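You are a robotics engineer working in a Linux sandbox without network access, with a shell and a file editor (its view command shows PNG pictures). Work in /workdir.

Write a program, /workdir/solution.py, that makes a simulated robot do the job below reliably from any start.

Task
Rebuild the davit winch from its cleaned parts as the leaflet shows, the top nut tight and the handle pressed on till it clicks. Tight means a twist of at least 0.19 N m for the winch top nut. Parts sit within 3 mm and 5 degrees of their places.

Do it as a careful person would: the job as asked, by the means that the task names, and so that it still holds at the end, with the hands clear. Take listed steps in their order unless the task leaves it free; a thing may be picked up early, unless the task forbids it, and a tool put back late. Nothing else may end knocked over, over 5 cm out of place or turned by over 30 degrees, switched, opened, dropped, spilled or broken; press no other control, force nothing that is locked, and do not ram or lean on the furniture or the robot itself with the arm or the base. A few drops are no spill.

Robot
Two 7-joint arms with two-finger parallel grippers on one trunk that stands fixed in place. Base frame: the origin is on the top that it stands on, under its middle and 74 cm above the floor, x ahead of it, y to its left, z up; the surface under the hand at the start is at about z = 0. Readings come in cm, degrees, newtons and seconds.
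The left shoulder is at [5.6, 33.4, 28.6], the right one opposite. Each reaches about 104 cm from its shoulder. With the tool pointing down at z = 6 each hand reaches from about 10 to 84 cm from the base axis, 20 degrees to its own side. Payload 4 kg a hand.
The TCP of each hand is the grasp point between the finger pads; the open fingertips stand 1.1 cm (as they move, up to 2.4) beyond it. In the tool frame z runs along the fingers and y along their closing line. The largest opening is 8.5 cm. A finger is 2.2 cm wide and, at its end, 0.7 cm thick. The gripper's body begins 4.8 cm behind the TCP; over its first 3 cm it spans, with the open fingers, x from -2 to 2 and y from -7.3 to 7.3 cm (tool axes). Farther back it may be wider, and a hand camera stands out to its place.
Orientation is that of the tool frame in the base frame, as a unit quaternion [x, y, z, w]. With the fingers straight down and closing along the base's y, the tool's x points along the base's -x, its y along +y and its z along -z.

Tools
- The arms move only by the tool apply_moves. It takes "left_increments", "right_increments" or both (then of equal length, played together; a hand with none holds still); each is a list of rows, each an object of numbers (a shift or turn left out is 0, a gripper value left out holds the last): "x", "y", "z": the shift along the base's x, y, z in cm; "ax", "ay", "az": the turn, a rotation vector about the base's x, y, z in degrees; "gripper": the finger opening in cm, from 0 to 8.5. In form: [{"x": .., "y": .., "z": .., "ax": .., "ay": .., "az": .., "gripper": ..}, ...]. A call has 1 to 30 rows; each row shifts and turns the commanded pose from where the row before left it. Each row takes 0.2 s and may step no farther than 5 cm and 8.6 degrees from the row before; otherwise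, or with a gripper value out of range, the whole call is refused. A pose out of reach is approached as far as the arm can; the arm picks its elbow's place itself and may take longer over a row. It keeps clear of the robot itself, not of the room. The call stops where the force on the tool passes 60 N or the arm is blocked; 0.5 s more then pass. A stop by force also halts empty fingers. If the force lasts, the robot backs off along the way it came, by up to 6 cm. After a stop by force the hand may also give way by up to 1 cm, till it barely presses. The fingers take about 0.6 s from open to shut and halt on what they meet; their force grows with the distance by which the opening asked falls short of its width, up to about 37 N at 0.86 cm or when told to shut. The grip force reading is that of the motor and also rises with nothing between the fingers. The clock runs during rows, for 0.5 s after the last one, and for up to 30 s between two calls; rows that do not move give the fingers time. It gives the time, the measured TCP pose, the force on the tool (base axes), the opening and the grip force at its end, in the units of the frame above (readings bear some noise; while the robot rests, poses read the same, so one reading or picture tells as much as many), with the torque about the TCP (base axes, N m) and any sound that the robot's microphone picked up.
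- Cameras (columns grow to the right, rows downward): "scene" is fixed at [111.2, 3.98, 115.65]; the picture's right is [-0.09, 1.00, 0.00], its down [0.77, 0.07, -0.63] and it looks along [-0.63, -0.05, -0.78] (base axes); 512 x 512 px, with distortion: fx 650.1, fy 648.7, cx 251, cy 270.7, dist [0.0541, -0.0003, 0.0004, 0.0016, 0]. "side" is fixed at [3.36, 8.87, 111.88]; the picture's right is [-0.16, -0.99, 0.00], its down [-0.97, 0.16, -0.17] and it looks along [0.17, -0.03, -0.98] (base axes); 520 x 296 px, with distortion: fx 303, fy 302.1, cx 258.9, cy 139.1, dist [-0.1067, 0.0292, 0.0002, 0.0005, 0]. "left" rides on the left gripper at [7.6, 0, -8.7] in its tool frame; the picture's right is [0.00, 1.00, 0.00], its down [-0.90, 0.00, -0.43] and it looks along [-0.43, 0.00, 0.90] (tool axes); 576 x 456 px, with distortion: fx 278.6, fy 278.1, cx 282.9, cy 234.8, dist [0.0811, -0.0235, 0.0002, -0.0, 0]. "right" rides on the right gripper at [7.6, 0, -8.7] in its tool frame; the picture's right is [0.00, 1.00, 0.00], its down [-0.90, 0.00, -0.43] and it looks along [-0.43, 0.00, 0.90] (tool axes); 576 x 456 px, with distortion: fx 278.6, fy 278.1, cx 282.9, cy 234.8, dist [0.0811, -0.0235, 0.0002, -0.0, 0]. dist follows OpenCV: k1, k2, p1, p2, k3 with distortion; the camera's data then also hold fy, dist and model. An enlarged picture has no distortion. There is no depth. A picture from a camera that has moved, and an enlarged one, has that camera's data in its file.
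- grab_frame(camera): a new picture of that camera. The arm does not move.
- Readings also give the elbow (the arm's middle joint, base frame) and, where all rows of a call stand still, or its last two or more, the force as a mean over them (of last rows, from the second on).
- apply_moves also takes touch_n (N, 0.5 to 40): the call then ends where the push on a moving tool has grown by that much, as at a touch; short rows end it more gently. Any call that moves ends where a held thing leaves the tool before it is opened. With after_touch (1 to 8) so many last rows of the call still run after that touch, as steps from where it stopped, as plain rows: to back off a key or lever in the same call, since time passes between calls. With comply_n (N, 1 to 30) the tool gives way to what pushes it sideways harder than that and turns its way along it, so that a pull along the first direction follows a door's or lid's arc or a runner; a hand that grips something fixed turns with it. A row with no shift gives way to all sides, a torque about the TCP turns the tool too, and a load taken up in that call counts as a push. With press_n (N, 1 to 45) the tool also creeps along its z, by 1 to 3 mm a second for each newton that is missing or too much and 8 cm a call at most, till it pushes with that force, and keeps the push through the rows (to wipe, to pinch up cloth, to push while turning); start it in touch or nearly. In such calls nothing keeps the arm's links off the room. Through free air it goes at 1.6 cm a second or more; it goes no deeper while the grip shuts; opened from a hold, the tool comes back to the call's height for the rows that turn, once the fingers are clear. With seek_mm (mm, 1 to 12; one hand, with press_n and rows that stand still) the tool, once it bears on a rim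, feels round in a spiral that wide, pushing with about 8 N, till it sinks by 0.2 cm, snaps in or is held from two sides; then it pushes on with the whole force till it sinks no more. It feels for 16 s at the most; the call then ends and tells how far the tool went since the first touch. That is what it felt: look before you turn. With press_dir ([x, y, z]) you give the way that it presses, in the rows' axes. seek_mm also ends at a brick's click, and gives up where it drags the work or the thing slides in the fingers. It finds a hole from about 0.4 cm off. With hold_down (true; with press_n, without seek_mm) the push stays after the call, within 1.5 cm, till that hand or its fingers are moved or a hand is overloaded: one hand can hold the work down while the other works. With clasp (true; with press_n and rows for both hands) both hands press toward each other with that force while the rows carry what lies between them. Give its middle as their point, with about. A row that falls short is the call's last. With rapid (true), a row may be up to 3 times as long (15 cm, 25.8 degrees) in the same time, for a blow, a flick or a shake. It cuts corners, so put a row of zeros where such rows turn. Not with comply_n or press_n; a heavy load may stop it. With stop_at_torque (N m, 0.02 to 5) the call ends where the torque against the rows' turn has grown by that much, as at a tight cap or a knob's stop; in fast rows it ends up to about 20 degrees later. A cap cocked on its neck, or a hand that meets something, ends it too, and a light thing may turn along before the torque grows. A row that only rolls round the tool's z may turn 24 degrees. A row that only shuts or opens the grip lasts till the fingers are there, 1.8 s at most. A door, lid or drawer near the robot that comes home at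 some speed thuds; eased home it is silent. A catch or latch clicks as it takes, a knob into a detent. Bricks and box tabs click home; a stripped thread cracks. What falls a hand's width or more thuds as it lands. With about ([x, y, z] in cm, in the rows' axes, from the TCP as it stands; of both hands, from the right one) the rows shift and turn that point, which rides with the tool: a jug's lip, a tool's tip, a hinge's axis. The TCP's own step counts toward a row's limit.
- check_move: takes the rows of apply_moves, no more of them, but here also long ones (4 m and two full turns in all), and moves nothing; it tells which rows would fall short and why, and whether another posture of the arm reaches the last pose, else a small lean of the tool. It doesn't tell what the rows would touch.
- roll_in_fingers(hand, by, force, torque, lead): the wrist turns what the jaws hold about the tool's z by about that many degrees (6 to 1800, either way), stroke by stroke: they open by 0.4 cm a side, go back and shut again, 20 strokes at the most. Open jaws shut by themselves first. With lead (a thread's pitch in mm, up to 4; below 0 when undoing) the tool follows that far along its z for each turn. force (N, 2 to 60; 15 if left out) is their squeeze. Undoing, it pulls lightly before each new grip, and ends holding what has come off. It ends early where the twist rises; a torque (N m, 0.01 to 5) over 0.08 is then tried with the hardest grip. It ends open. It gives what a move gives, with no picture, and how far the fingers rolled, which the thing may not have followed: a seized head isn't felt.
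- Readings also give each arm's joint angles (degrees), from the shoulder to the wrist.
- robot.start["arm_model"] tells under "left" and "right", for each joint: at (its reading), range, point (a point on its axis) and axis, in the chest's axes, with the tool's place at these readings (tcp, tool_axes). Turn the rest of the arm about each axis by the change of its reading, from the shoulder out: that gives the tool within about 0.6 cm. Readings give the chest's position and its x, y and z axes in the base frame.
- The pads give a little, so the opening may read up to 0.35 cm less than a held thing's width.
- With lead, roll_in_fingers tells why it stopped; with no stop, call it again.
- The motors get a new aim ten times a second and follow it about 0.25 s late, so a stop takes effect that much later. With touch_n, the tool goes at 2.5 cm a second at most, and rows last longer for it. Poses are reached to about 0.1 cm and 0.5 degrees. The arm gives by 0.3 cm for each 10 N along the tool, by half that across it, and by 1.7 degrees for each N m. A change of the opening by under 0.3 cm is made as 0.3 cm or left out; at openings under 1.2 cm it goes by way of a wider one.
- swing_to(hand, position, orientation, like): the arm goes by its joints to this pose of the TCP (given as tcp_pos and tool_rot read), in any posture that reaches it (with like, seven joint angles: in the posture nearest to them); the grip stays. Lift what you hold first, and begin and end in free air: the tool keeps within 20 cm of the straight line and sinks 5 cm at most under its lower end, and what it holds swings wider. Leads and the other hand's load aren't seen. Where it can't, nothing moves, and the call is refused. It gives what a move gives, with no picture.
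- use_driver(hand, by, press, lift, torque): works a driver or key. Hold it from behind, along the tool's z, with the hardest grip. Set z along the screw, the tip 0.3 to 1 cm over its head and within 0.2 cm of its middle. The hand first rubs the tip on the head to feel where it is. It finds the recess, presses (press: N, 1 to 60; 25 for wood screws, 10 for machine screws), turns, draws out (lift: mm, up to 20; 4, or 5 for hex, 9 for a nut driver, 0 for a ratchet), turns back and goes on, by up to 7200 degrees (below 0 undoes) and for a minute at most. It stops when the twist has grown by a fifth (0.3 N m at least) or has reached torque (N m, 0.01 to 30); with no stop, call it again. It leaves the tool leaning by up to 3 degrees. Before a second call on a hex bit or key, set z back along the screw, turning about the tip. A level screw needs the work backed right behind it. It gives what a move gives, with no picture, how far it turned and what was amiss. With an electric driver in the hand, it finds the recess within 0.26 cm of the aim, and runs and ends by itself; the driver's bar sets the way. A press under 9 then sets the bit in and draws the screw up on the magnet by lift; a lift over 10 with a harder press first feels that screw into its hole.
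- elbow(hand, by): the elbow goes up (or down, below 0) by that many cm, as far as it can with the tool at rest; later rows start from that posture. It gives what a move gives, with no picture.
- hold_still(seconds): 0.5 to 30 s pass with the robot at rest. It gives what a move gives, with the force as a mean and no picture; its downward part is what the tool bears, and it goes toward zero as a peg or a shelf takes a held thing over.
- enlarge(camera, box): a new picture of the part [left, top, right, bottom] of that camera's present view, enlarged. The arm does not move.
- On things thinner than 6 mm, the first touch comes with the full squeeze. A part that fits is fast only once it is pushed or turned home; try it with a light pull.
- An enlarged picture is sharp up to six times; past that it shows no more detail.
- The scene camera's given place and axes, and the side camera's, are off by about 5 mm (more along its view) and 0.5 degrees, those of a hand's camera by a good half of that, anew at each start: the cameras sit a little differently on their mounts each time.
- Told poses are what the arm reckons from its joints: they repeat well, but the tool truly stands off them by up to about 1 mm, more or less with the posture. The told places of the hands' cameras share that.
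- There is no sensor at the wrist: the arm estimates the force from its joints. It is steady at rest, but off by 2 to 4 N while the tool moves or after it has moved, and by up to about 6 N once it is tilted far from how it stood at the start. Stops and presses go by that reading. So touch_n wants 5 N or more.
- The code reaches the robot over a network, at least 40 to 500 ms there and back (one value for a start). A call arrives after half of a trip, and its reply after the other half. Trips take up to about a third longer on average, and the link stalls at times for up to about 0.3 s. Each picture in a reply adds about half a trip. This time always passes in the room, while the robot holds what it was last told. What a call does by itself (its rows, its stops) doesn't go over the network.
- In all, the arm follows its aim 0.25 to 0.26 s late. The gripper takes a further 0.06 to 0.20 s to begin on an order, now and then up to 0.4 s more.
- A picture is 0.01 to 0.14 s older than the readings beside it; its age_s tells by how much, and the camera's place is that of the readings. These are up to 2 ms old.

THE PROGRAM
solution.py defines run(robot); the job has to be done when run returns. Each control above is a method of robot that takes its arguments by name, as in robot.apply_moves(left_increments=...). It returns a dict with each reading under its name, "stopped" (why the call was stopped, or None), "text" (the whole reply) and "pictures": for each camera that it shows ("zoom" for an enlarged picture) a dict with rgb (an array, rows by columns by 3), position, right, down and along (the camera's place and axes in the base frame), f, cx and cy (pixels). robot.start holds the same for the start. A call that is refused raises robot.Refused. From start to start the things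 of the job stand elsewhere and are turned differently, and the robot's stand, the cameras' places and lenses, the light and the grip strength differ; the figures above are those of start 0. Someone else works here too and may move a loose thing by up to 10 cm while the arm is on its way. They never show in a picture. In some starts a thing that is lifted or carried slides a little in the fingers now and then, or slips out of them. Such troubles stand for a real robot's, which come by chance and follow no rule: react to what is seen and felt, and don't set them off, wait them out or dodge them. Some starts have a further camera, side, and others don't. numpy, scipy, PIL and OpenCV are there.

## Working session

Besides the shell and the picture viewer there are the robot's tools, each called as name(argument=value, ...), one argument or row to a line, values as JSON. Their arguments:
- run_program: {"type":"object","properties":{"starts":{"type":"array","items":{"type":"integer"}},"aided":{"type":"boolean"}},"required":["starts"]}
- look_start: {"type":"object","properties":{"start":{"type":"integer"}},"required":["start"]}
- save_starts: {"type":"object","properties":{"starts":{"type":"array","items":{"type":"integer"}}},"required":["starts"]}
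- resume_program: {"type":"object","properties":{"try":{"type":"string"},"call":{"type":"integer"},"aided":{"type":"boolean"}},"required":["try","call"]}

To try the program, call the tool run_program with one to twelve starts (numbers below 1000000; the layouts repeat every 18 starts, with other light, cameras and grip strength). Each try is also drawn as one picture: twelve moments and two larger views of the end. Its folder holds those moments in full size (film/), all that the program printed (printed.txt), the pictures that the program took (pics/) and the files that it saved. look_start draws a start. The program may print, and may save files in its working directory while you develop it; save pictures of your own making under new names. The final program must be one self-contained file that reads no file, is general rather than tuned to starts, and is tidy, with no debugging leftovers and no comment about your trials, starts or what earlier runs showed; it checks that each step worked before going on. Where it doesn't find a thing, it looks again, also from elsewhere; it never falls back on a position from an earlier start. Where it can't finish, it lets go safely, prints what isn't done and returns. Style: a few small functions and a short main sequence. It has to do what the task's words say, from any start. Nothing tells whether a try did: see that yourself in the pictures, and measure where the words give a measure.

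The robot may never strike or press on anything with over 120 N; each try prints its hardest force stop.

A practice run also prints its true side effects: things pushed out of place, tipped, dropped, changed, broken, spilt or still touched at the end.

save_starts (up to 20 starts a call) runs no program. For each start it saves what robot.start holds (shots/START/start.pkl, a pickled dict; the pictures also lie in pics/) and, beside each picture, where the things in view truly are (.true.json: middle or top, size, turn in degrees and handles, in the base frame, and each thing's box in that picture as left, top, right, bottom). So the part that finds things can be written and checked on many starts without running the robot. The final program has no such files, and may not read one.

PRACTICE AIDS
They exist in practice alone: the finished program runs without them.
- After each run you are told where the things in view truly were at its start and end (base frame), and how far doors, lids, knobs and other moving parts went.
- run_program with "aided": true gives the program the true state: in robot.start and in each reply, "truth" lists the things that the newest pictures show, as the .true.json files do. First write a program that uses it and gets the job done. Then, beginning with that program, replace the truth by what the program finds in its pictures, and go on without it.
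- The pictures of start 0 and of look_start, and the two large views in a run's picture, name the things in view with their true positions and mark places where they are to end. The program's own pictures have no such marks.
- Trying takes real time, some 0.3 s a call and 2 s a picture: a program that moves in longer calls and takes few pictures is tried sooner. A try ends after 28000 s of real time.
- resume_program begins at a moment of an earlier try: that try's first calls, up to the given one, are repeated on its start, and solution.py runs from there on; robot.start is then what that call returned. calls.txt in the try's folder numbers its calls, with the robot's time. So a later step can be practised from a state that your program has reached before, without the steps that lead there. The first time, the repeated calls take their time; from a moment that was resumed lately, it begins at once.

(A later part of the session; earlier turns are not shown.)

run_program(
  starts=[0,9,17],
  aided=true,
)

```text
start 0: the program ran to its end; ended at 118 s after 64 calls; force stops 0; side effects: none; picture: runs/012_start0/film.png
truly, at the start (base frame, cm): large winch gear middle [25.6, 5.4, 1.9], turned -90.0 degrees; small winch gear middle [35.0, 21.1, 1.9], turned 118.0 degrees; small winch gear middle [15.6, 21.4, 0.7], turned 147.0 degrees; small winch gear middle [22.8, 28.5, 1.9], turned 144.0 degrees; gear carrier middle [44.1, 7.9, 2.2], turned -78.0 degrees; winch pawl middle [45.1, -1.4, 1.9], turned -6.0 degrees; winch pawl middle [30.0, 28.1, 1.7], turned -146.0 degrees; winch pawl middle [23.6, 17.9, 1.9], turned 79.0 degrees; roller bearing middle [46.6, 18.6, 2.5], turned -19.0 degrees; bearing spacer middle [33.3, 27.1, 2.0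], turned -143.0 degrees; roller bearing middle [46.5, 25.1, 2.5], turned -15.0 degrees; winch drum middle [43.1, -27.6, 6.4], turned -90.0 degrees; winch top plate middle [45.6, -40.6, 2.3], turned -90.0 degrees; winch top nut middle [36.0, -40.6, 1.8], turned 14.0 degrees; winch handle middle [25.6, -31.1, 4.9], turned -90.0 degrees; winch leaflet middle [63.8, 0.1, 13.3], turned -92.0 degrees
truly, at the end (base frame, cm): large winch gear middle [25.6, 5.4, 1.9], turned -90.0 degrees; small winch gear middle [35.0, 21.1, 1.9], turned 118.0 degrees; small winch gear middle [15.6, 21.4, 0.7], turned 147.0 degrees; small winch gear middle [22.8, 28.5, 1.9], turned 144.0 degrees; gear carrier middle [44.1, 7.9, 2.2], turned -78.0 degrees; winch pawl middle [45.1, -1.4, 1.9], turned -6.0 degrees; winch pawl middle [30.0, 28.1, 1.7], turned -146.0 degrees; winch pawl middle [23.6, 17.9, 1.9], turned 79.0 degrees; roller bearing middle [46.6, 18.6, 2.5], turned -19.0 degrees; bearing spacer middle [33.3, 27.1, 2.0], turned -143.0 degrees; roller bearing middle [46.5, 25.1, 2.5], turned -15.0 degrees; winch drum middle [43.1, -27.6, 6.4], turned -90.0 degrees; winch top plate middle [45.6, -40.6, 2.3], turned -90.0 degrees; winch top nut middle [36.0, -40.6, 1.8], turned 14.0 degrees; winch handle middle [35.5, -16.1, 19.3], turned -91.0 degrees; winch pedestal middle [35.6, -8.6, 9.1], turned -90.0 degrees

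start 9: the program ran to its end; ended at 114 s after 64 calls; force stops 0; side effects: none; picture: runs/012_start9/film.png
truly, at the start (base frame, cm): large winch gear middle [15.9, 18.7, 0.7], turned -124.0 degrees; small winch gear middle [25.3, 39.4, 1.9], turned 89.0 degrees; small winch gear middle [16.3, 31.8, 0.7], turned -92.0 degrees; small winch gear middle [29.9, 36.8, 1.9], turned -166.0 degrees; gear carrier middle [44.1, 22.9, 2.2], turned -78.0 degrees; winch pawl middle [33.7, 21.2, 1.9], turned -20.0 degrees; winch pawl middle [24.1, 43.7, 1.9], turned -36.0 degrees; winch pawl middle [17.0, 25.1, 0.7], turned 69.0 degrees; roller bearing middle [45.6, 33.4, 2.5], turned -90.0 degrees; bearing spacer middle [35.1, 43.0, 2.0], turned 14.0 degrees; roller bearing middle [47.6, 43.8, 2.5], turned 57.0 degrees; winch drum middle [43.1, -12.6, 6.4], turned -90.0 degrees; winch top plate middle [45.6, -25.6, 2.3], turned -90.0 degrees; winch top nut middle [37.6, -25.6, 1.8], turned 159.0 degrees; winch handle middle [25.6, -16.1, 4.9], turned -90.0 degrees; winch pedestal middle [35.6, 6.4, 9.1], turned -90.0 degrees
truly, at the end (base frame, cm): large winch gear middle [15.9, 18.7, 0.7], turned -124.0 degrees; small winch gear middle [25.3, 39.4, 1.9], turned 89.0 degrees; small winch gear middle [16.3, 31.8, 0.7], turned -92.0 degrees; small winch gear middle [29.9, 36.8, 1.9], turned -166.0 degrees; gear carrier middle [44.1, 22.9, 2.2], turned -78.0 degrees; winch pawl middle [33.7, 21.2, 1.9], turned -20.0 degrees; winch pawl middle [24.1, 43.7, 1.9], turned -36.0 degrees; winch pawl middle [17.0, 25.1, 0.7], turned 69.0 degrees; roller bearing middle [45.6, 33.4, 2.5], turned -90.0 degrees; bearing spacer middle [35.1, 43.0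, 2.0], turned 14.0 degrees; roller bearing middle [47.6, 43.8, 2.5], turned 57.0 degrees; winch drum middle [43.1, -12.6, 6.4], turned -90.0 degrees; winch top plate middle [45.6, -25.6, 2.3], turned -90.0 degrees; winch top nut middle [37.6, -25.6, 1.8], turned 159.0 degrees; winch handle middle [35.6, -1.1, 19.3], turned -90.0 degrees; winch pedestal middle [35.6, 6.4, 9.1], turned -90.0 degrees

start 17: the program crashed; ended at 91 s after 30 calls; force stops 0; side effects: winch handle is still touched; picture: runs/012_start17/film.png
truly, at the start (base frame, cm): large winch gear middle [25.6, 15.4, 1.9], turned -90.0 degrees; small winch gear middle [20.9, 35.3, 1.9], turned -168.0 degrees; small winch gear middle [32.2, 38.9, 1.9], turned 90.0 degrees; small winch gear middle [16.2, 7.2, 0.7], turned 146.0 degrees; gear carrier middle [44.1, 17.9, 2.2], turned -78.0 degrees; winch pawl middle [49.2, 3.6, 1.9], turned 33.0 degrees; winch pawl middle [29.6, 29.2, 1.9], turned 178.0 degrees; winch pawl middle [22.0, 31.3, 1.9], turned -85.0 degrees; roller bearing middle [47.7, 28.8, 2.5], turned 178.0 degrees; bearing spacer middle [37.5, 35.3, 2.0], turned -91.0 degrees; roller bearing middle [55.4, 38.3, 1.3], turned -156.0 degrees; winch drum middle [43.1, -17.6, 6.4], turned -90.0 degrees; winch top plate middle [45.6, -30.6, 2.3], turned -90.0 degrees; winch top nut middle [37.1, -25.0, 1.8], turned -29.0 degrees; winch handle middle [25.6, -21.1, 4.9], turned -90.0 degrees; winch leaflet middle [63.6, -6.7, 13.3], turned -89.0 degrees
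truly, at the end (base frame, cm): large winch gear middle [25.6, 15.4, 1.9], turned -90.0 degrees; small winch gear middle [20.9, 35.3, 1.9], turned -168.0 degrees; small winch gear middle [32.2, 38.9, 1.9], turned 90.0 degrees; small winch gear middle [16.2, 7.2, 0.7], turned 146.0 degrees; gear carrier middle [44.1, 17.9, 2.2], turned -78.0 degrees; winch pawl middle [49.2, 3.6, 1.9], turned 33.0 degrees; winch pawl middle [29.6, 29.2, 1.9], turned 178.0 degrees; winch pawl middle [22.0, 31.3, 1.9], turned -85.0 degrees; roller bearing middle [47.7, 28.8, 2.5], turned 178.0 degrees; bearing spacer middle [37.5, 35.3, 2.0], turned -91.0 degrees; roller bearing middle [55.4, 38.3, 1.3], turned -156.0 degrees; winch drum middle [43.1, -17.6, 6.4], turned -90.0 degrees; winch top plate middle [45.6, -30.6, 2.3], turned -90.0 degrees; winch top nut middle [37.1, -25.0, 1.8], turned -29.0 degrees; winch handle middle [25.6, -21.1, 4.9], turned -90.0 degrees; winch pedestal middle [35.6, 1.4, 9.1], turned -90.0 degrees
truly, parts that move: watermaker pressure knob turns from 0 (shut) to 180 (open) degrees: 0 at the start, 0 to 0 on the way, 0 at the end
Traceback (most recent call last):
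  File "solution.py", line 1241, in run
    pick_up(plan); arm = plan.arm; part = plan.part; goal = plan.goal
    ~~~~~~~^^^^^^
  File "solution.py", line 1050, in pick_up
    raise Trouble(f"the {name} sits askew in the fingers")
<run_path>.Trouble: the handle sits askew in the fingers
```

```bash
cd /workdir && for s in 0 9 17; do grep -Ev '^    play|^pedestal' runs/012_start$s/log.txt | cut -c1-420; done; cat tmp/o1.txt tmp/o2.txt
```

```text
calib right [-0.01 -0.13  0.46  0.04  0.43 -0.62] [35.51 -8.66  1.2   0.    0.    0.46]
calib left [-0.35  0.09 -0.25 -0.2  -0.03  0.38] [35.57 -8.64  1.2   0.    0.   -0.11]
leaflet [54.08  0.16  0.  ] [0.47 0.47 0.47 0.47 0.48 0.48 0.53 0.53]
PLAN direct handle left 1.61 [ 25.6 -31.1   4.9] tilt 0 w 1.55 yaw -90 -90 [ 35.56 -13.64  18.25] call 23 t 59.00
  found 27 handle 0.59 [ 25.6  -31.13   4.72] lean 1 yaw -90 true handle off [ 0.   -0.03 -0.18] tilt 0 yaw -90.0 | handleL:4.3/0.36 handleL:7.5/0.39 handle:16.5/0.53 lean 20.76
  gripped 1.72 1.55
  held 37 handle 0.64 [-0.04  0.03  0.01  0.51 -1.28  0.56] true handle off [-0.01 -0.03 -0.23] tilt 1 yaw -90.0
  base [-0.02  0.02  0.01 -0.    0.    0.07] (0.71 139.97)
tool [ 35.56 -13.61  18.29] 5.00
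EXP lined up 42 [ 35.63 -13.66  20.36] [-1.1 -2.  -1.2] [0.32, -0.11, 0.24] None  {'name': 'winch handle', 'centre': [35.6, -16.1, 21.5], 'size': [17.6, 2.6, 7.4], 'yaw': -90.0, 'tilt': 1, 'foot_top_z': [17.6, 25.4]}
EXP touch 44 [ 35.56 -13.6   18.27] [ 0.3 -2.2  2. ] [0.43, -0.38, 0.13] None  {'name': 'winch handle', 'centre': [35.5, -16.1, 19.3], 'size': [17.6, 2.6, 7.4], 'yaw': -91.0, 'tilt': 0, 'foot_top_z': [15.6, 23.0]}
EXP released 48 [ 35.47 -13.52  20.54] [-0.9 -0.9 -0.5] [0.16, -0.21, 0.24] None  {'name': 'winch handle', 'centre': [35.5, -16.1, 19.3], 'size': [17.6, 2.6, 7.4], 'yaw': -91.0, 'tilt': 0, 'foot_top_z': [15.6, 23.0]}
EXP above 52 [35.54 -8.61 21.55] [-1.2  0.5 -0.3] [0.02, -0.21, -0.01] None  {'name': 'winch handle', 'centre': [35.5, -16.1, 19.3], 'size': [17.6, 2.6, 7.4], 'yaw': -91.0, 'tilt': 0, 'foot_top_z': [15.6, 23.0]}
EXP press 6 54 [35.59 -8.68 19.74] [-1.6 -1.5  0.7] [0.1, -0.19, 0.09] stopped in row 13 (left hand): the force on the tool changed by as much as was asked; the commanded pose now lies on the row's line, as far along as the tool got topped in row 13 (left hand): the force on the tool changed by as much as was asked; the commanded pose now lies on the row's line, as far along as the tool got {'name': 'winch handle', '
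EXP press 10 56 [35.62 -8.68 19.74] [-1.1 -1.2  0.6] [0.13, -0.14, 0.09] stopped in row 5 (left hand): the force on the tool changed by as much as was asked; the commanded pose now lies on the row's line, as far along as the tool got topped in row 5 (left hand): the force on the tool changed by as much as was asked; the commanded pose now lies on the row's line, as far along as the tool got {'name': 'winch handle', '
EXP press 10 58 [35.61 -8.68 19.74] [-0.4 -1.6  0.7] [0.19, 0.0, 0.08] stopped in row 5 (left hand): the force on the tool changed by as much as was asked; the commanded pose now lies on the row's line, as far along as the tool got topped in row 5 (left hand): the force on the tool changed by as much as was asked; the commanded pose now lies on the row's line, as far along as the tool got {'name': 'winch handle', 'ce
EXP press 10 60 [35.59 -8.67 19.74] [0.1 0.2 0.4] [-0.04, 0.03, 0.13] stopped in row 5 (left hand): the force on the tool changed by as much as was asked; the commanded pose now lies on the row's line, as far along as the tool got topped in row 5 (left hand): the force on the tool changed by as much as was asked; the commanded pose now lies on the row's line, as far along as the tool got {'name': 'winch handle', 'cen
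EXP press 10 62 [35.58 -8.67 19.74] [-0.6  1.1  0.3] [-0.18, -0.01, 0.16] stopped in row 5 (left hand): the force on the tool changed by as much as was asked; the commanded pose now lies on the row's line, as far along as the tool got topped in row 5 (left hand): the force on the tool changed by as much as was asked; the commanded pose now lies on the row's line, as far along as the tool got {'name': 'winch handle', 
EXP end 64 [35.56 -8.55 23.62] [ 1.2  0.3 -3. ] [-0.02, 0.32, 0.12] None  {'name': 'winch handle', 'centre': [35.5, -16.1, 19.3], 'size': [17.6, 2.6, 7.4], 'yaw': -91.0, 'tilt': 0, 'foot_top_z': [15.6, 23.0]}
calib right [ 0.08 -0.23  0.38 -0.02  0.15  0.07] [35.6   6.41  1.2   0.    0.   -0.03]
calib left [-0.05  0.06  0.71 -0.12 -0.39  0.07] [35.55  6.42  1.2   0.    0.   -0.24]
leaflet [53.93  9.45 -0.02] [0.51 0.51 0.54 0.55 0.56 0.56 0.62 0.62]
PLAN direct handle left 1.39 [ 25.6 -16.1   4.9] tilt 0 w 1.55 yaw -90 -90 [35.52 -1.08 18.25] call 24 t 60.10
  found 28 handle 0.59 [ 25.54 -16.05   4.89] lean 0 yaw -90 true handle off [-0.06  0.05 -0.01] tilt 0 yaw -90.0 | handleL:5.9/0.34 handleL:6.5/0.36 handle:17.6/0.59 lean 17.40
  gripped 1.63 1.55
  held 40 handle 0.63 [-0.03 -0.05 -0.1   0.31 -0.87  0.13] true handle off [-0.1  -0.03 -0.07] tilt 0 yaw -90.0
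  base [ 0.02  0.01  0.01  0.01 -0.   -0.01] (0.69 120.93)
tool [35.56 -0.97 18.34] 7.50
EXP lined up 42 [35.61 -0.97 20.3 ] [-0.5  0.4 -2. ] [-0.01, -0.05, 0.37] None  {'name': 'winch handle', 'centre': [35.6, -1.1, 21.3], 'size': [17.6, 2.6, 7.4], 'yaw': -90.0, 'tilt': 1, 'foot_top_z': [17.5, 25.1]}
EXP touch 44 [35.55 -1.01 18.35] [-0.7  0.9  1.7] [0.02, -0.43, 0.19] stopped in row 8 (left hand): the force on the tool changed by as much as was asked; the commanded pose now lies on the row's line, as far along as the tool got topped in row 8 (left hand): the force on the tool changed by as much as was asked; the commanded pose now lies on the row's line, as far along as the tool got {'name': 'winch handle', 'cen
EXP released 48 [35.51 -1.   20.82] [-2.3  0.1 -1.8] [-0.14, -0.3, 0.08] None  {'name': 'winch handle', 'centre': [35.6, -1.1, 19.3], 'size': [17.6, 2.6, 7.4], 'yaw': -90.0, 'tilt': 0, 'foot_top_z': [15.6, 23.0]}
EXP above 52 [35.56  6.46 21.6 ] [ 0.5 -0.2 -1.8] [0.01, -0.05, 0.24] None  {'name': 'winch handle', 'centre': [35.6, -1.1, 19.3], 'size': [17.6, 2.6, 7.4], 'yaw': -90.0, 'tilt': 0, 'foot_top_z': [15.6, 23.0]}
EXP press 6 54 [35.58  6.4  19.67] [-0.5  1.4  0. ] [-0.18, -0.01, 0.32] stopped in row 12 (left hand): the force on the tool changed by as much as was asked; the commanded pose now lies on the row's line, as far along as the tool got topped in row 12 (left hand): the force on the tool changed by as much as was asked; the commanded pose now lies on the row's line, as far along as the tool got {'name': 'winch handle',
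EXP press 10 56 [35.6   6.38 19.67] [-0.5  1.7  0.6] [-0.14, -0.09, 0.18] stopped in row 4 (left hand): the force on the tool changed by as much as was asked; the commanded pose now lies on the row's line, as far along as the tool got topped in row 4 (left hand): the force on the tool changed by as much as was asked; the commanded pose now lies on the row's line, as far along as the tool got {'name': 'winch handle', 
EXP press 10 58 [35.6   6.39 19.67] [-1.5  1.1  0.6] [-0.14, -0.12, 0.16] stopped in row 4 (left hand): the force on the tool changed by as much as was asked; the commanded pose now lies on the row's line, as far along as the tool got topped in row 4 (left hand): the force on the tool changed by as much as was asked; the commanded pose now lies on the row's line, as far along as the tool got {'name': 'winch handle', 
EXP press 10 60 [35.6   6.39 19.67] [-1.3  1.3  0.5] [-0.12, -0.13, 0.14] stopped in row 4 (left hand): the force on the tool changed by as much as was asked; the commanded pose now lies on the row's line, as far along as the tool got topped in row 4 (left hand): the force on the tool changed by as much as was asked; the commanded pose now lies on the row's line, as far along as the tool got {'name': 'winch handle', 
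EXP press 10 62 [35.65  6.42 19.67] [-1.7  0.4  0.3] [-0.06, -0.17, 0.04] stopped in row 4 (left hand): the force on the tool changed by as much as was asked; the commanded pose now lies on the row's line, as far along as the tool got topped in row 4 (left hand): the force on the tool changed by as much as was asked; the commanded pose now lies on the row's line, as far along as the tool got {'name': 'winch handle', 
EXP end 64 [35.49  6.43 23.66] [-0.9  0.3 -1.4] [-0.05, -0.02, 0.05] None  {'name': 'winch handle', 'centre': [35.6, -1.1, 19.3], 'size': [17.6, 2.6, 7.4], 'yaw': -90.0, 'tilt': 0, 'foot_top_z': [15.6, 23.0]}
calib right [ 0.29 -0.06  0.91  0.49 -0.19  0.83] [35.62  1.43  1.2   0.    0.   -1.02]
calib left [-0.04 -0.07 -0.11 -0.13  0.06 -0.17] [35.58  1.4   1.2   0.    0.   -0.01]
leaflet [54.05 -6.93  0.04] [0.55 0.56 0.56 0.56 0.57 0.68 0.7  0.7 ]
PLAN direct handle left 1.32 [ 25.6 -21.1   4.9] tilt 0 w 1.55 yaw -90 -90 [35.58 -1.6  18.25] call 23 t 64.70
  found 27 handle 0.57 [ 25.57 -21.06   4.87] lean 0 yaw -90 true handle off [-0.03  0.04 -0.03] tilt 0 yaw -90.0 | handleL:1.8/0.27 handle:7.0/0.36 handle:17.9/0.57 lean 18.52
  gripped 1.76 1.55
```

```bash
cd /workdir && ls src dev tmp runs && wc -l src/*.py dev/*.py && cat dev/build.sh && cat tmp/o1.txt tmp/o2.txt | tail -20; ls runs/011*/state.pkl; ps aux | grep python | head
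```

```text
dev:
base0.py
build.sh
meas.py
off.py
rec.py
t_exp.py
t_handle.py
t_phys.py
t_survey.py
truth.py

runs:
002_start0
003_start0
004_start0
005_start0
006_start0
007_start0
008_start0
009_start18
009_start19
009_start20
010_start13
010_start3
011_start17
011_start3
011_start9
012_start0
012_start17
012_start9

src:
10_poses.py
20_shapes.py
25_kinds.py
30_views.py
40_arms.py
45_bench.py
48_find.py
50_plan.py
60_handling.py

tmp:
011_start3
011_start9
a.png
b.png
c1.png
c2.png
gg.py
grid.py
kin.py
lg.py
m0.png
m1.png
mont.py
o1
o1.txt
o2
o2.txt
parts1.py
parts2.py
parts3.py
parts4.py
ped1.py
ped2.py
pedfit.pkl
replay.py
sol011.py
t1.py
t10.py
t11.py
t12.py
t13.py
t2.py
t3.py
t4.py
t5.py
t6.py
t7.py
t8.py
t9.py
tr.py
   75 src/10_poses.py
  168 src/20_shapes.py
   60 src/25_kinds.py
  184 src/30_views.py
  189 src/40_arms.py
   48 src/45_bench.py
  128 src/48_find.py
  161 src/50_plan.py
  159 src/60_handling.py
   51 dev/base0.py
   97 dev/meas.py
   38 dev/off.py
   19 dev/rec.py
   16 dev/t_exp.py
   23 dev/t_handle.py
   82 dev/t_phys.py
   18 dev/t_survey.py
   39 dev/truth.py
 1555 total
#!/bin/bash
cd /workdir
if [ $# -eq 0 ]; then cat src/*.py | grep -v '# DEV$' > solution.py; else cat src/*.py "$@" > solution.py; fi
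python3 -m py_compile solution.py
agent     3570  0.0  0.0   4320  2616 ?        S    05:49   0:00 grep pythonls: cannot access 'runs/011*/state.pkl': No such file or directory
```

```bash
cd /workdir && cat src/10_poses.py src/20_shapes.py src/25_kinds.py
```

```text
"""Rebuild the davit winch in the order of its leaflet.

Every part is found and measured by fitting its edges to pictures of the hand
cameras, which are first calibrated on the pedestal. Lengths are in cm, angles in
degrees and poses are 4 x 4 matrices. A part's origin is the foot of its bore.
"""
from dataclasses import dataclass, replace
from functools import cached_property
from itertools import product

import cv2
import numpy as np
from numpy.linalg import inv, norm
from scipy.optimize import least_squares
from scipy.spatial import cKDTree
from scipy.spatial.transform import Rotation


class Trouble(Exception):
    """A step did not work out."""


# ---------------------------------------------------------------- poses

def shift(x=0.0, y=0.0, z=0.0):
    pose = np.eye(4)
    pose[:3, 3] = x, y, z
    return pose


def turn(x=0.0, y=0.0, z=0.0):
    """The turn by a rotation vector."""
    pose = np.eye(4)
    pose[:3, :3] = cv2.Rodrigues(np.radians([x, y, z]))[0]
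    return pose


def apply(pose, points):
    return np.asarray(points, float) @ pose[:3, :3].T + pose[:3, 3]


def difference(start, end):
    """The shift and the rotation vector that lead from one pose to another."""
    spin = Rotation.from_matrix(end[:3, :3] @ start[:3, :3].T).as_rotvec(degrees=True)
    return np.r_[end[:3, 3] - start[:3, 3], spin]


def nudge(pose, step):
    """The pose after a shift and a turn about its own origin, both in base axes."""
    moved = turn(*step[3:]) @ pose
    moved[:3, 3] = pose[:3, 3] + step[:3]
    return moved


def at_height(pose, z):
    return shift(z=z - pose[2, 3]) @ pose


def lean_of(pose):
    return np.degrees(np.arccos(np.clip(pose[2, 2], -1, 1)))


def yaw_of(pose):
    return np.degrees(np.arctan2(-pose[0, 1], pose[1, 1]))


def wrap(angle):
    return (angle + 180) % 360 - 180


def pointing(yaw, tilt):
    """The tool pointing down, its body tilted toward yaw with the camera uppermost."""
    return turn(z=yaw) @ turn(y=tilt + 180)


# ---------------------------------------------------------------- shapes

def circle(radius, z, at=(0, 0), sides=48):
    angles = np.arange(sides) * 2 * np.pi / sides
    return np.c_[at[0] + radius * np.cos(angles), at[1] + radius * np.sin(angles), np.full(sides, z)]


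def polar(radius, angle):
    return radius * np.array([np.cos(np.radians(angle)), np.sin(np.radians(angle))])


def rod(*profile, at=(0, 0), sides=48):
    """A turned body from (radius, z) pairs, as convex solids given by two outlines each."""
    loops = [circle(radius, z, at, sides) for radius, z in profile]
    return list(zip(loops, loops[1:]))


def slab(outline, low, high, pose=np.eye(4)):
    return [tuple(apply(pose, [(x, y, z) for x, y in outline]) for z in (low, high))]


def box(xs, ys, zs, pose=np.eye(4)):
    (x0, x1), (y0, y1) = sorted(xs), sorted(ys)
    return slab([(x0, y0), (x1, y0), (x1, y1), (x0, y1)], *zs, pose)


def beads(starts, ends, spacing):
    """Evenly spread points on segments, with their directions, segment numbers and true spacing."""
    lengths = norm(ends - starts, axis=1)
    marks = np.r_[0, np.cumsum(lengths)]
    count = max(10, int(marks[-1] / spacing))
    along = (np.arange(count) + 0.5) * marks[-1] / count
    index = np.searchsorted(marks, along) - 1
    directions = (ends - starts)[index] / lengths[index, None]
    return starts[index] + directions * (along - marks[index])[:, None], directions, index, marks[-1] / count


class Shape:
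    """Convex solids with bores, and the edges that they show to a camera.

    A bore is (x, y, radius). Marks are further closed outlines to look for, and faint ones
    those that show less well. Of a plain shape's outlines only these two sorts count.
    """

    def __init__(self, solids, bores=(), marks=(), faint=(), plain=False, spacing=0.14):
        self.solids, self.bores = solids, bores
        self.corners = np.vstack([loop for solid in solids for loop in solid])
        self.size = np.ptp(self.corners, axis=0)
        self.middle = self.corners.min(0) + self.size / 2
        loops = [(loop, 1.0) for loop in marks] + [(loop, 0.5) for loop in faint]
        planes, edges = [], []
        for low, high in solids:
            sides = np.cross(np.roll(low, -1, 0) - low, high - low)
            normals = np.vstack([sides / norm(sides, axis=1)[:, None], (0, 0, -1), (0, 0, 1)])
            planes.append(np.c_[normals, -(normals * np.vstack([low, low[0], high[0]])).sum(1)])
            points, directions, index, gap = beads(low, high, 2 * spacing)
            edges.append((points, directions, normals[index], normals[(index - 1) % len(low)], 0.5 * gap))
            for loop, weight in ((high, 1.0), (low, 0.5)):
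                if not plain and not any(loop is known for known, _ in loops):
                    loops.append((loop, weight))
        for loop, weight in loops:
            points, directions, _, gap = beads(loop, np.roll(loop, -1, 0), spacing)
            edges.append((points, directions, directions, -directions, weight * gap))
        self.planes = np.vstack(planes)
        self.firsts = np.cumsum([0] + [len(group) for group in planes[:-1]])
        self.points, self.directions, *self.faces = (np.vstack([e[i] for e in edges]) for i in range(4))
        self.weights = np.concatenate([np.full(len(e[0]), e[4]) for e in edges])
        self.sharp = (self.faces[0] * self.faces[1]).sum(1) < 0.8
        self.cloud = self.points[np.unique(np.round(self.points / 0.3), axis=0, return_index=True)[1]]

    def hides(self, points, eye):
        """Which points the shape hides from the eye, all in its own frame."""
        rays = eye - points
        gap = -(points @ self.planes[:, :3].T + self.planes[:, 3] + 0.012)
        slope = rays @ self.planes[:, :3].T
        reach = gap / np.where(abs(slope) < 1e-9, 1e-9, slope)
        enter = np.maximum.reduceat(np.where(slope < 0, reach, 0), self.firsts, axis=1).clip(0, 1)
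        leave = np.minimum.reduceat(np.where(slope >= 0, reach, 1), self.firsts, axis=1).clip(0, 1)
        hit = enter < leave
        ends = [points[:, None, :2] + t[..., None] * rays[:, None, :2] for t in (enter, leave)]
        for x, y, radius in self.bores:
            hit &= np.maximum(*(norm(end - (x, y), axis=2) for end in ends)) > radius + 0.01
        return hit.any(1)

    def edges(self, eye):
        """The edge points seen from the eye, with their directions and the lengths that they count for."""
        rays = (eye - self.points) / norm(eye - self.points, axis=1)[:, None]
        facing = [(rays * face).sum(1) > 0 for face in self.faces]
        breadth = 1 - (rays * self.directions).sum(1) ** 2
        index = np.flatnonzero((self.sharp | (facing[0] != facing[1])) & (breadth > 0.05))
        index = index[~self.hides(self.points[index], eye)]
        return self.points[index], self.directions[index], (self.weights * breadth)[index]


def tube(radius, height, bore, mouth=None):
    mouth = mouth or bore
    rims = [circle(mouth, height)] + ([circle(bore, height + bore - mouth)] if mouth > bore + 0.07 else [])
    return Shape(rod((radius, 0), (radius, height)), [(0, 0, mouth)], rims, [circle(bore, 0)])


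def gear(tips, roots, bore, count, height=1.4):
    flanks = (roots, -0.325), (tips, -0.145), (tips, 0.145), (roots, 0.325)
    teeth = [slab([polar(radius, (k + part) * 360 / count) for radius, part in flanks], 0, height)[0] for k in range(count)]
    low, high = map(np.vstack, zip(*teeth))
    return Shape(rod((roots, 0), (roots, height), sides=24) + teeth, [(0, 0, bore)],
                 [high, circle(bore, height)], [low, circle(bore, 0)], True, 0.1)


PIN_RING = 3.25
PAWL_SEATS = [turn(z=48 + 120 * k) @ shift(3.39, 0, 0.4) @ turn(z=102.3) for k in range(3)]


def pedestal_shape():
    solids = box((-7.5, 7.5), (-7.5, 7.5), (0, 0.83))
    solids += rod((6.17, 0.83), (6.17, 1.37)) + rod((5.46, 1.37), (5.46, 1.97))
    solids += rod((1.2, 1.97), (1.2, 12.33), (1.06, 12.48)) + rod((0.9, 12.48), (0.9, 14.15), (0.78, 14.3))
    solids += rod((0.655, 14.3), (0.655, 15.65), (0.524, 15.8), sides=8)
    for k in range(3):
        solids += rod((0.4, 1.97), (0.4, 4.12), (0.27, 4.27), at=polar(PIN_RING, 120 * k), sides=24)
    bolts = [circle(0.255, 1.62, polar(5.865, 30 + 60 * k)) for k in range(6)]
    return Shape(solids, marks=bolts, spacing=0.25)


def carrier_shape():
    solids = rod((4.49, 0), (4.49, 0.4)) + rod((1.76, 0.4), (1.76, 1.85))
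    for seat in PAWL_SEATS:
        solids += rod((0.25, 0.4), (0.25, 1.45), (0.12, 1.6), at=seat[:2, 3], sides=16)
        solids += [rib for side in (1, -1) for rib in box((0.74, 1.57), (0.58 * side, 0.76 * side), (0, 0.39), seat)]
    holes = [(*polar(PIN_RING, 120 * k), 0.44) for k in range(3)]
    rims = [circle(1.34, 1.85), circle(1.24, 1.75)] + [circle(r, 0.4, (x, y)) for x, y, r in holes] * 2
    return Shape(solids, [(0, 0, 1.34)] + holes, rims, spacing=0.2)


def pawl_shape():
    outline = [(1.85, 0.275)] + [polar(0.575, angle) for angle in np.linspace(80, 280, 17)] + [(1.85, -0.275)]
    return Shape(slab(outline, 0, 1.4), [(0, 0, 0.283)], [circle(0.283, 1.4)] * 2, [circle(0.283, 0)], spacing=0.1)


def drum_shape():
    solids = rod((5.3, 0), (5.3, 3.2), (4.9, 4.3), (2.4, 5.6), (2.4, 9.3), (2.92, 9.7), (2.92, 10.3), (2.75, 10.46))
    marks = [circle(1.81, 10.46), circle(2.75, 10.46), circle(2.92, 10.3)]
    return Shape(solids, [(0, 0, 1.81)], marks, [circle(5.3, 0), circle(5.2, 3.6)], True, 0.25)


def handle_shape():
    solids = rod((1.29, 0), (1.29, 1.73)) + slab([(1, -0.8), (14, -0.61), (14, 0.61), (1, 0.8)], 0.6, 1.4)
    solids += rod((1.28, 0.3), (1.28, 1.5), at=(15, 0)) + rod((1.22, 1.5), (1.25, 6.8), (0.95, 7.4), at=(15, 0))
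    return Shape(solids, [(0, 0, 0.66)], [circle(0.675, 1.76, sides=8)] * 2, spacing=0.2)


def finger_reach(opening):
    """How far the fingertips stand beyond the TCP."""
    return np.sqrt(5.7 ** 2 - (opening / 2 - 0.6) ** 2) - 3.3


def finger_boxes(opening):
    half, tip = opening / 2, finger_reach(opening)
    links = [(1.1, 0, 0.7, 3.75, 0), (0.75, 0.7, 1.35, 4, 0.6), (1.45, 0, 3.2, 5.6, 3.75), (2, 0, 3.9, 7.5, 5.2)]
    return [((-x, x), (side * (half + inner), side * min(half + outer, 7.3)), (tip - back, tip - front))
            for x, inner, outer, back, front in links for side in (1, -1)]


HAND_BOXES = [((-2, 2), (-7.3, 7.3), (-9.8, -4.8)), ((-3.8, 3.8), (-4.6, 4.6), (-14, -9.8)),
              ((-4.6, 4.6), (-4.6, 4.6), (-30, -14)), ((-5.8, -3.2), (-1.7, 1.7), (-12, -8.2)),
              ((6.4, 10.3), (-2, 2), (-12.3, -8.2)), ((3.7, 7), (-1, 1), (-13, -10)),
              ((3.7, 8), (-4.6, 4.6), (-17, -13.8))]


# ---------------------------------------------------------------- parts

@dataclass(eq=False)
class Kind:
    """A sort of part, the same after a turn by its period (0 if round), which may also lie in other ways.

    It is gripped across its width with the lowest point of the pads at the grip point,
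    at one of the tilts, and at one of the yaws or at any.
    """
    name: str
    shape: Shape
    period: float
    lying: tuple
    width: float = 0.0
    grip: tuple = (0, 0, 0.25)
    tilts: tuple = (0, 26, 38, 45, 52, 60)
    yaws: tuple = ()


def on_side(*rolls):
    return [turn(x=90) @ turn(z=roll) for roll in rolls]


PEDESTAL = Kind("pedestal", pedestal_shape(), 90, ())
LARGE_GEAR = Kind("large gear", gear(2.05, 1.835, 1.228, 25), 14.4, on_side(0, 7.2), 4.1)
SMALL_GEAR = Kind("small gear", gear(1.34, 1.13, 0.428, 16), 22.5, on_side(0, 11.25), 2.65)
CARRIER = Kind("carrier", carrier_shape(), 120, (), 3.52, (0, 0, 0.65))
PAWL = Kind("pawl", pawl_shape(), 360, on_side(-9.4), 2.45, (0.64, 0, 0.25), yaws=(90, 270))
BEARING = Kind("bearing", tube(1.76, 2.6, 1.235, 1.29), 0, on_side(0), 3.52, (0, 0, 0.8))
SPACER = Kind("spacer", tube(1.685, 1.6, 1.235, 1.336), 0, on_side(0), 3.37, (0, 0, 0.3))
DRUM = Kind("drum", drum_shape(), 0, (), 5.8, (0, 0, 8.8), (0,))
PLATE = Kind("top plate", tube(2.6, 0.4, 0.94, 1.04), 0, (), 5.2, (0, 0, -0.1), (0,))
NUT = Kind("top nut", tube(1.72, 1.2, 0.93), 0, on_side(0), 3.44, (0, 0, 0.3), (0,))
HANDLE = Kind("handle", handle_shape(), 360, (turn(x=90), turn(x=-90)), 2.58, (0, 0, 0.2), (0,), (0, 180))
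SMALL_KINDS = LARGE_GEAR, SMALL_GEAR, PAWL, BEARING, SPACER, NUT
BIG_KINDS = DRUM, HANDLE, CARRIER, PLATE

# The leaflet's steps: the part, its seat on the pedestal, and the top of the pin or shaft that it goes over.
# The small gears are turned so that they mesh with the large one.
STEPS = [(LARGE_GEAR, shift(z=1.97), 15.8),
         *[(SMALL_GEAR, shift(*polar(PIN_RING, angle), 1.97) @ turn(z=11.25 + angle * 41 / 16), 4.27) for angle in (0, 120, 240)],
         (CARRIER, shift(z=3.37), 15.8),
         *[(PAWL, shift(z=3.37) @ seat, 4.97) for seat in PAWL_SEATS],
         (BEARING, shift(z=5.22), 15.8), (SPACER, shift(z=7.82), 15.8), (BEARING, shift(z=9.42), 15.8),
         (DRUM, shift(z=1.97), 15.8), (PLATE, shift(z=12.48), 15.8), (NUT, shift(z=12.88), 15.8),
         (HANDLE, shift(z=14.3) @ turn(z=-90), 15.8)]


@dataclass(eq=False)
class Part:
    kind: Kind
    pose: np.ndarray
    support: float = 0.0
    seated: bool = False

    @property
    def middle(self):
        return apply(self.pose, self.kind.shape.middle)
```

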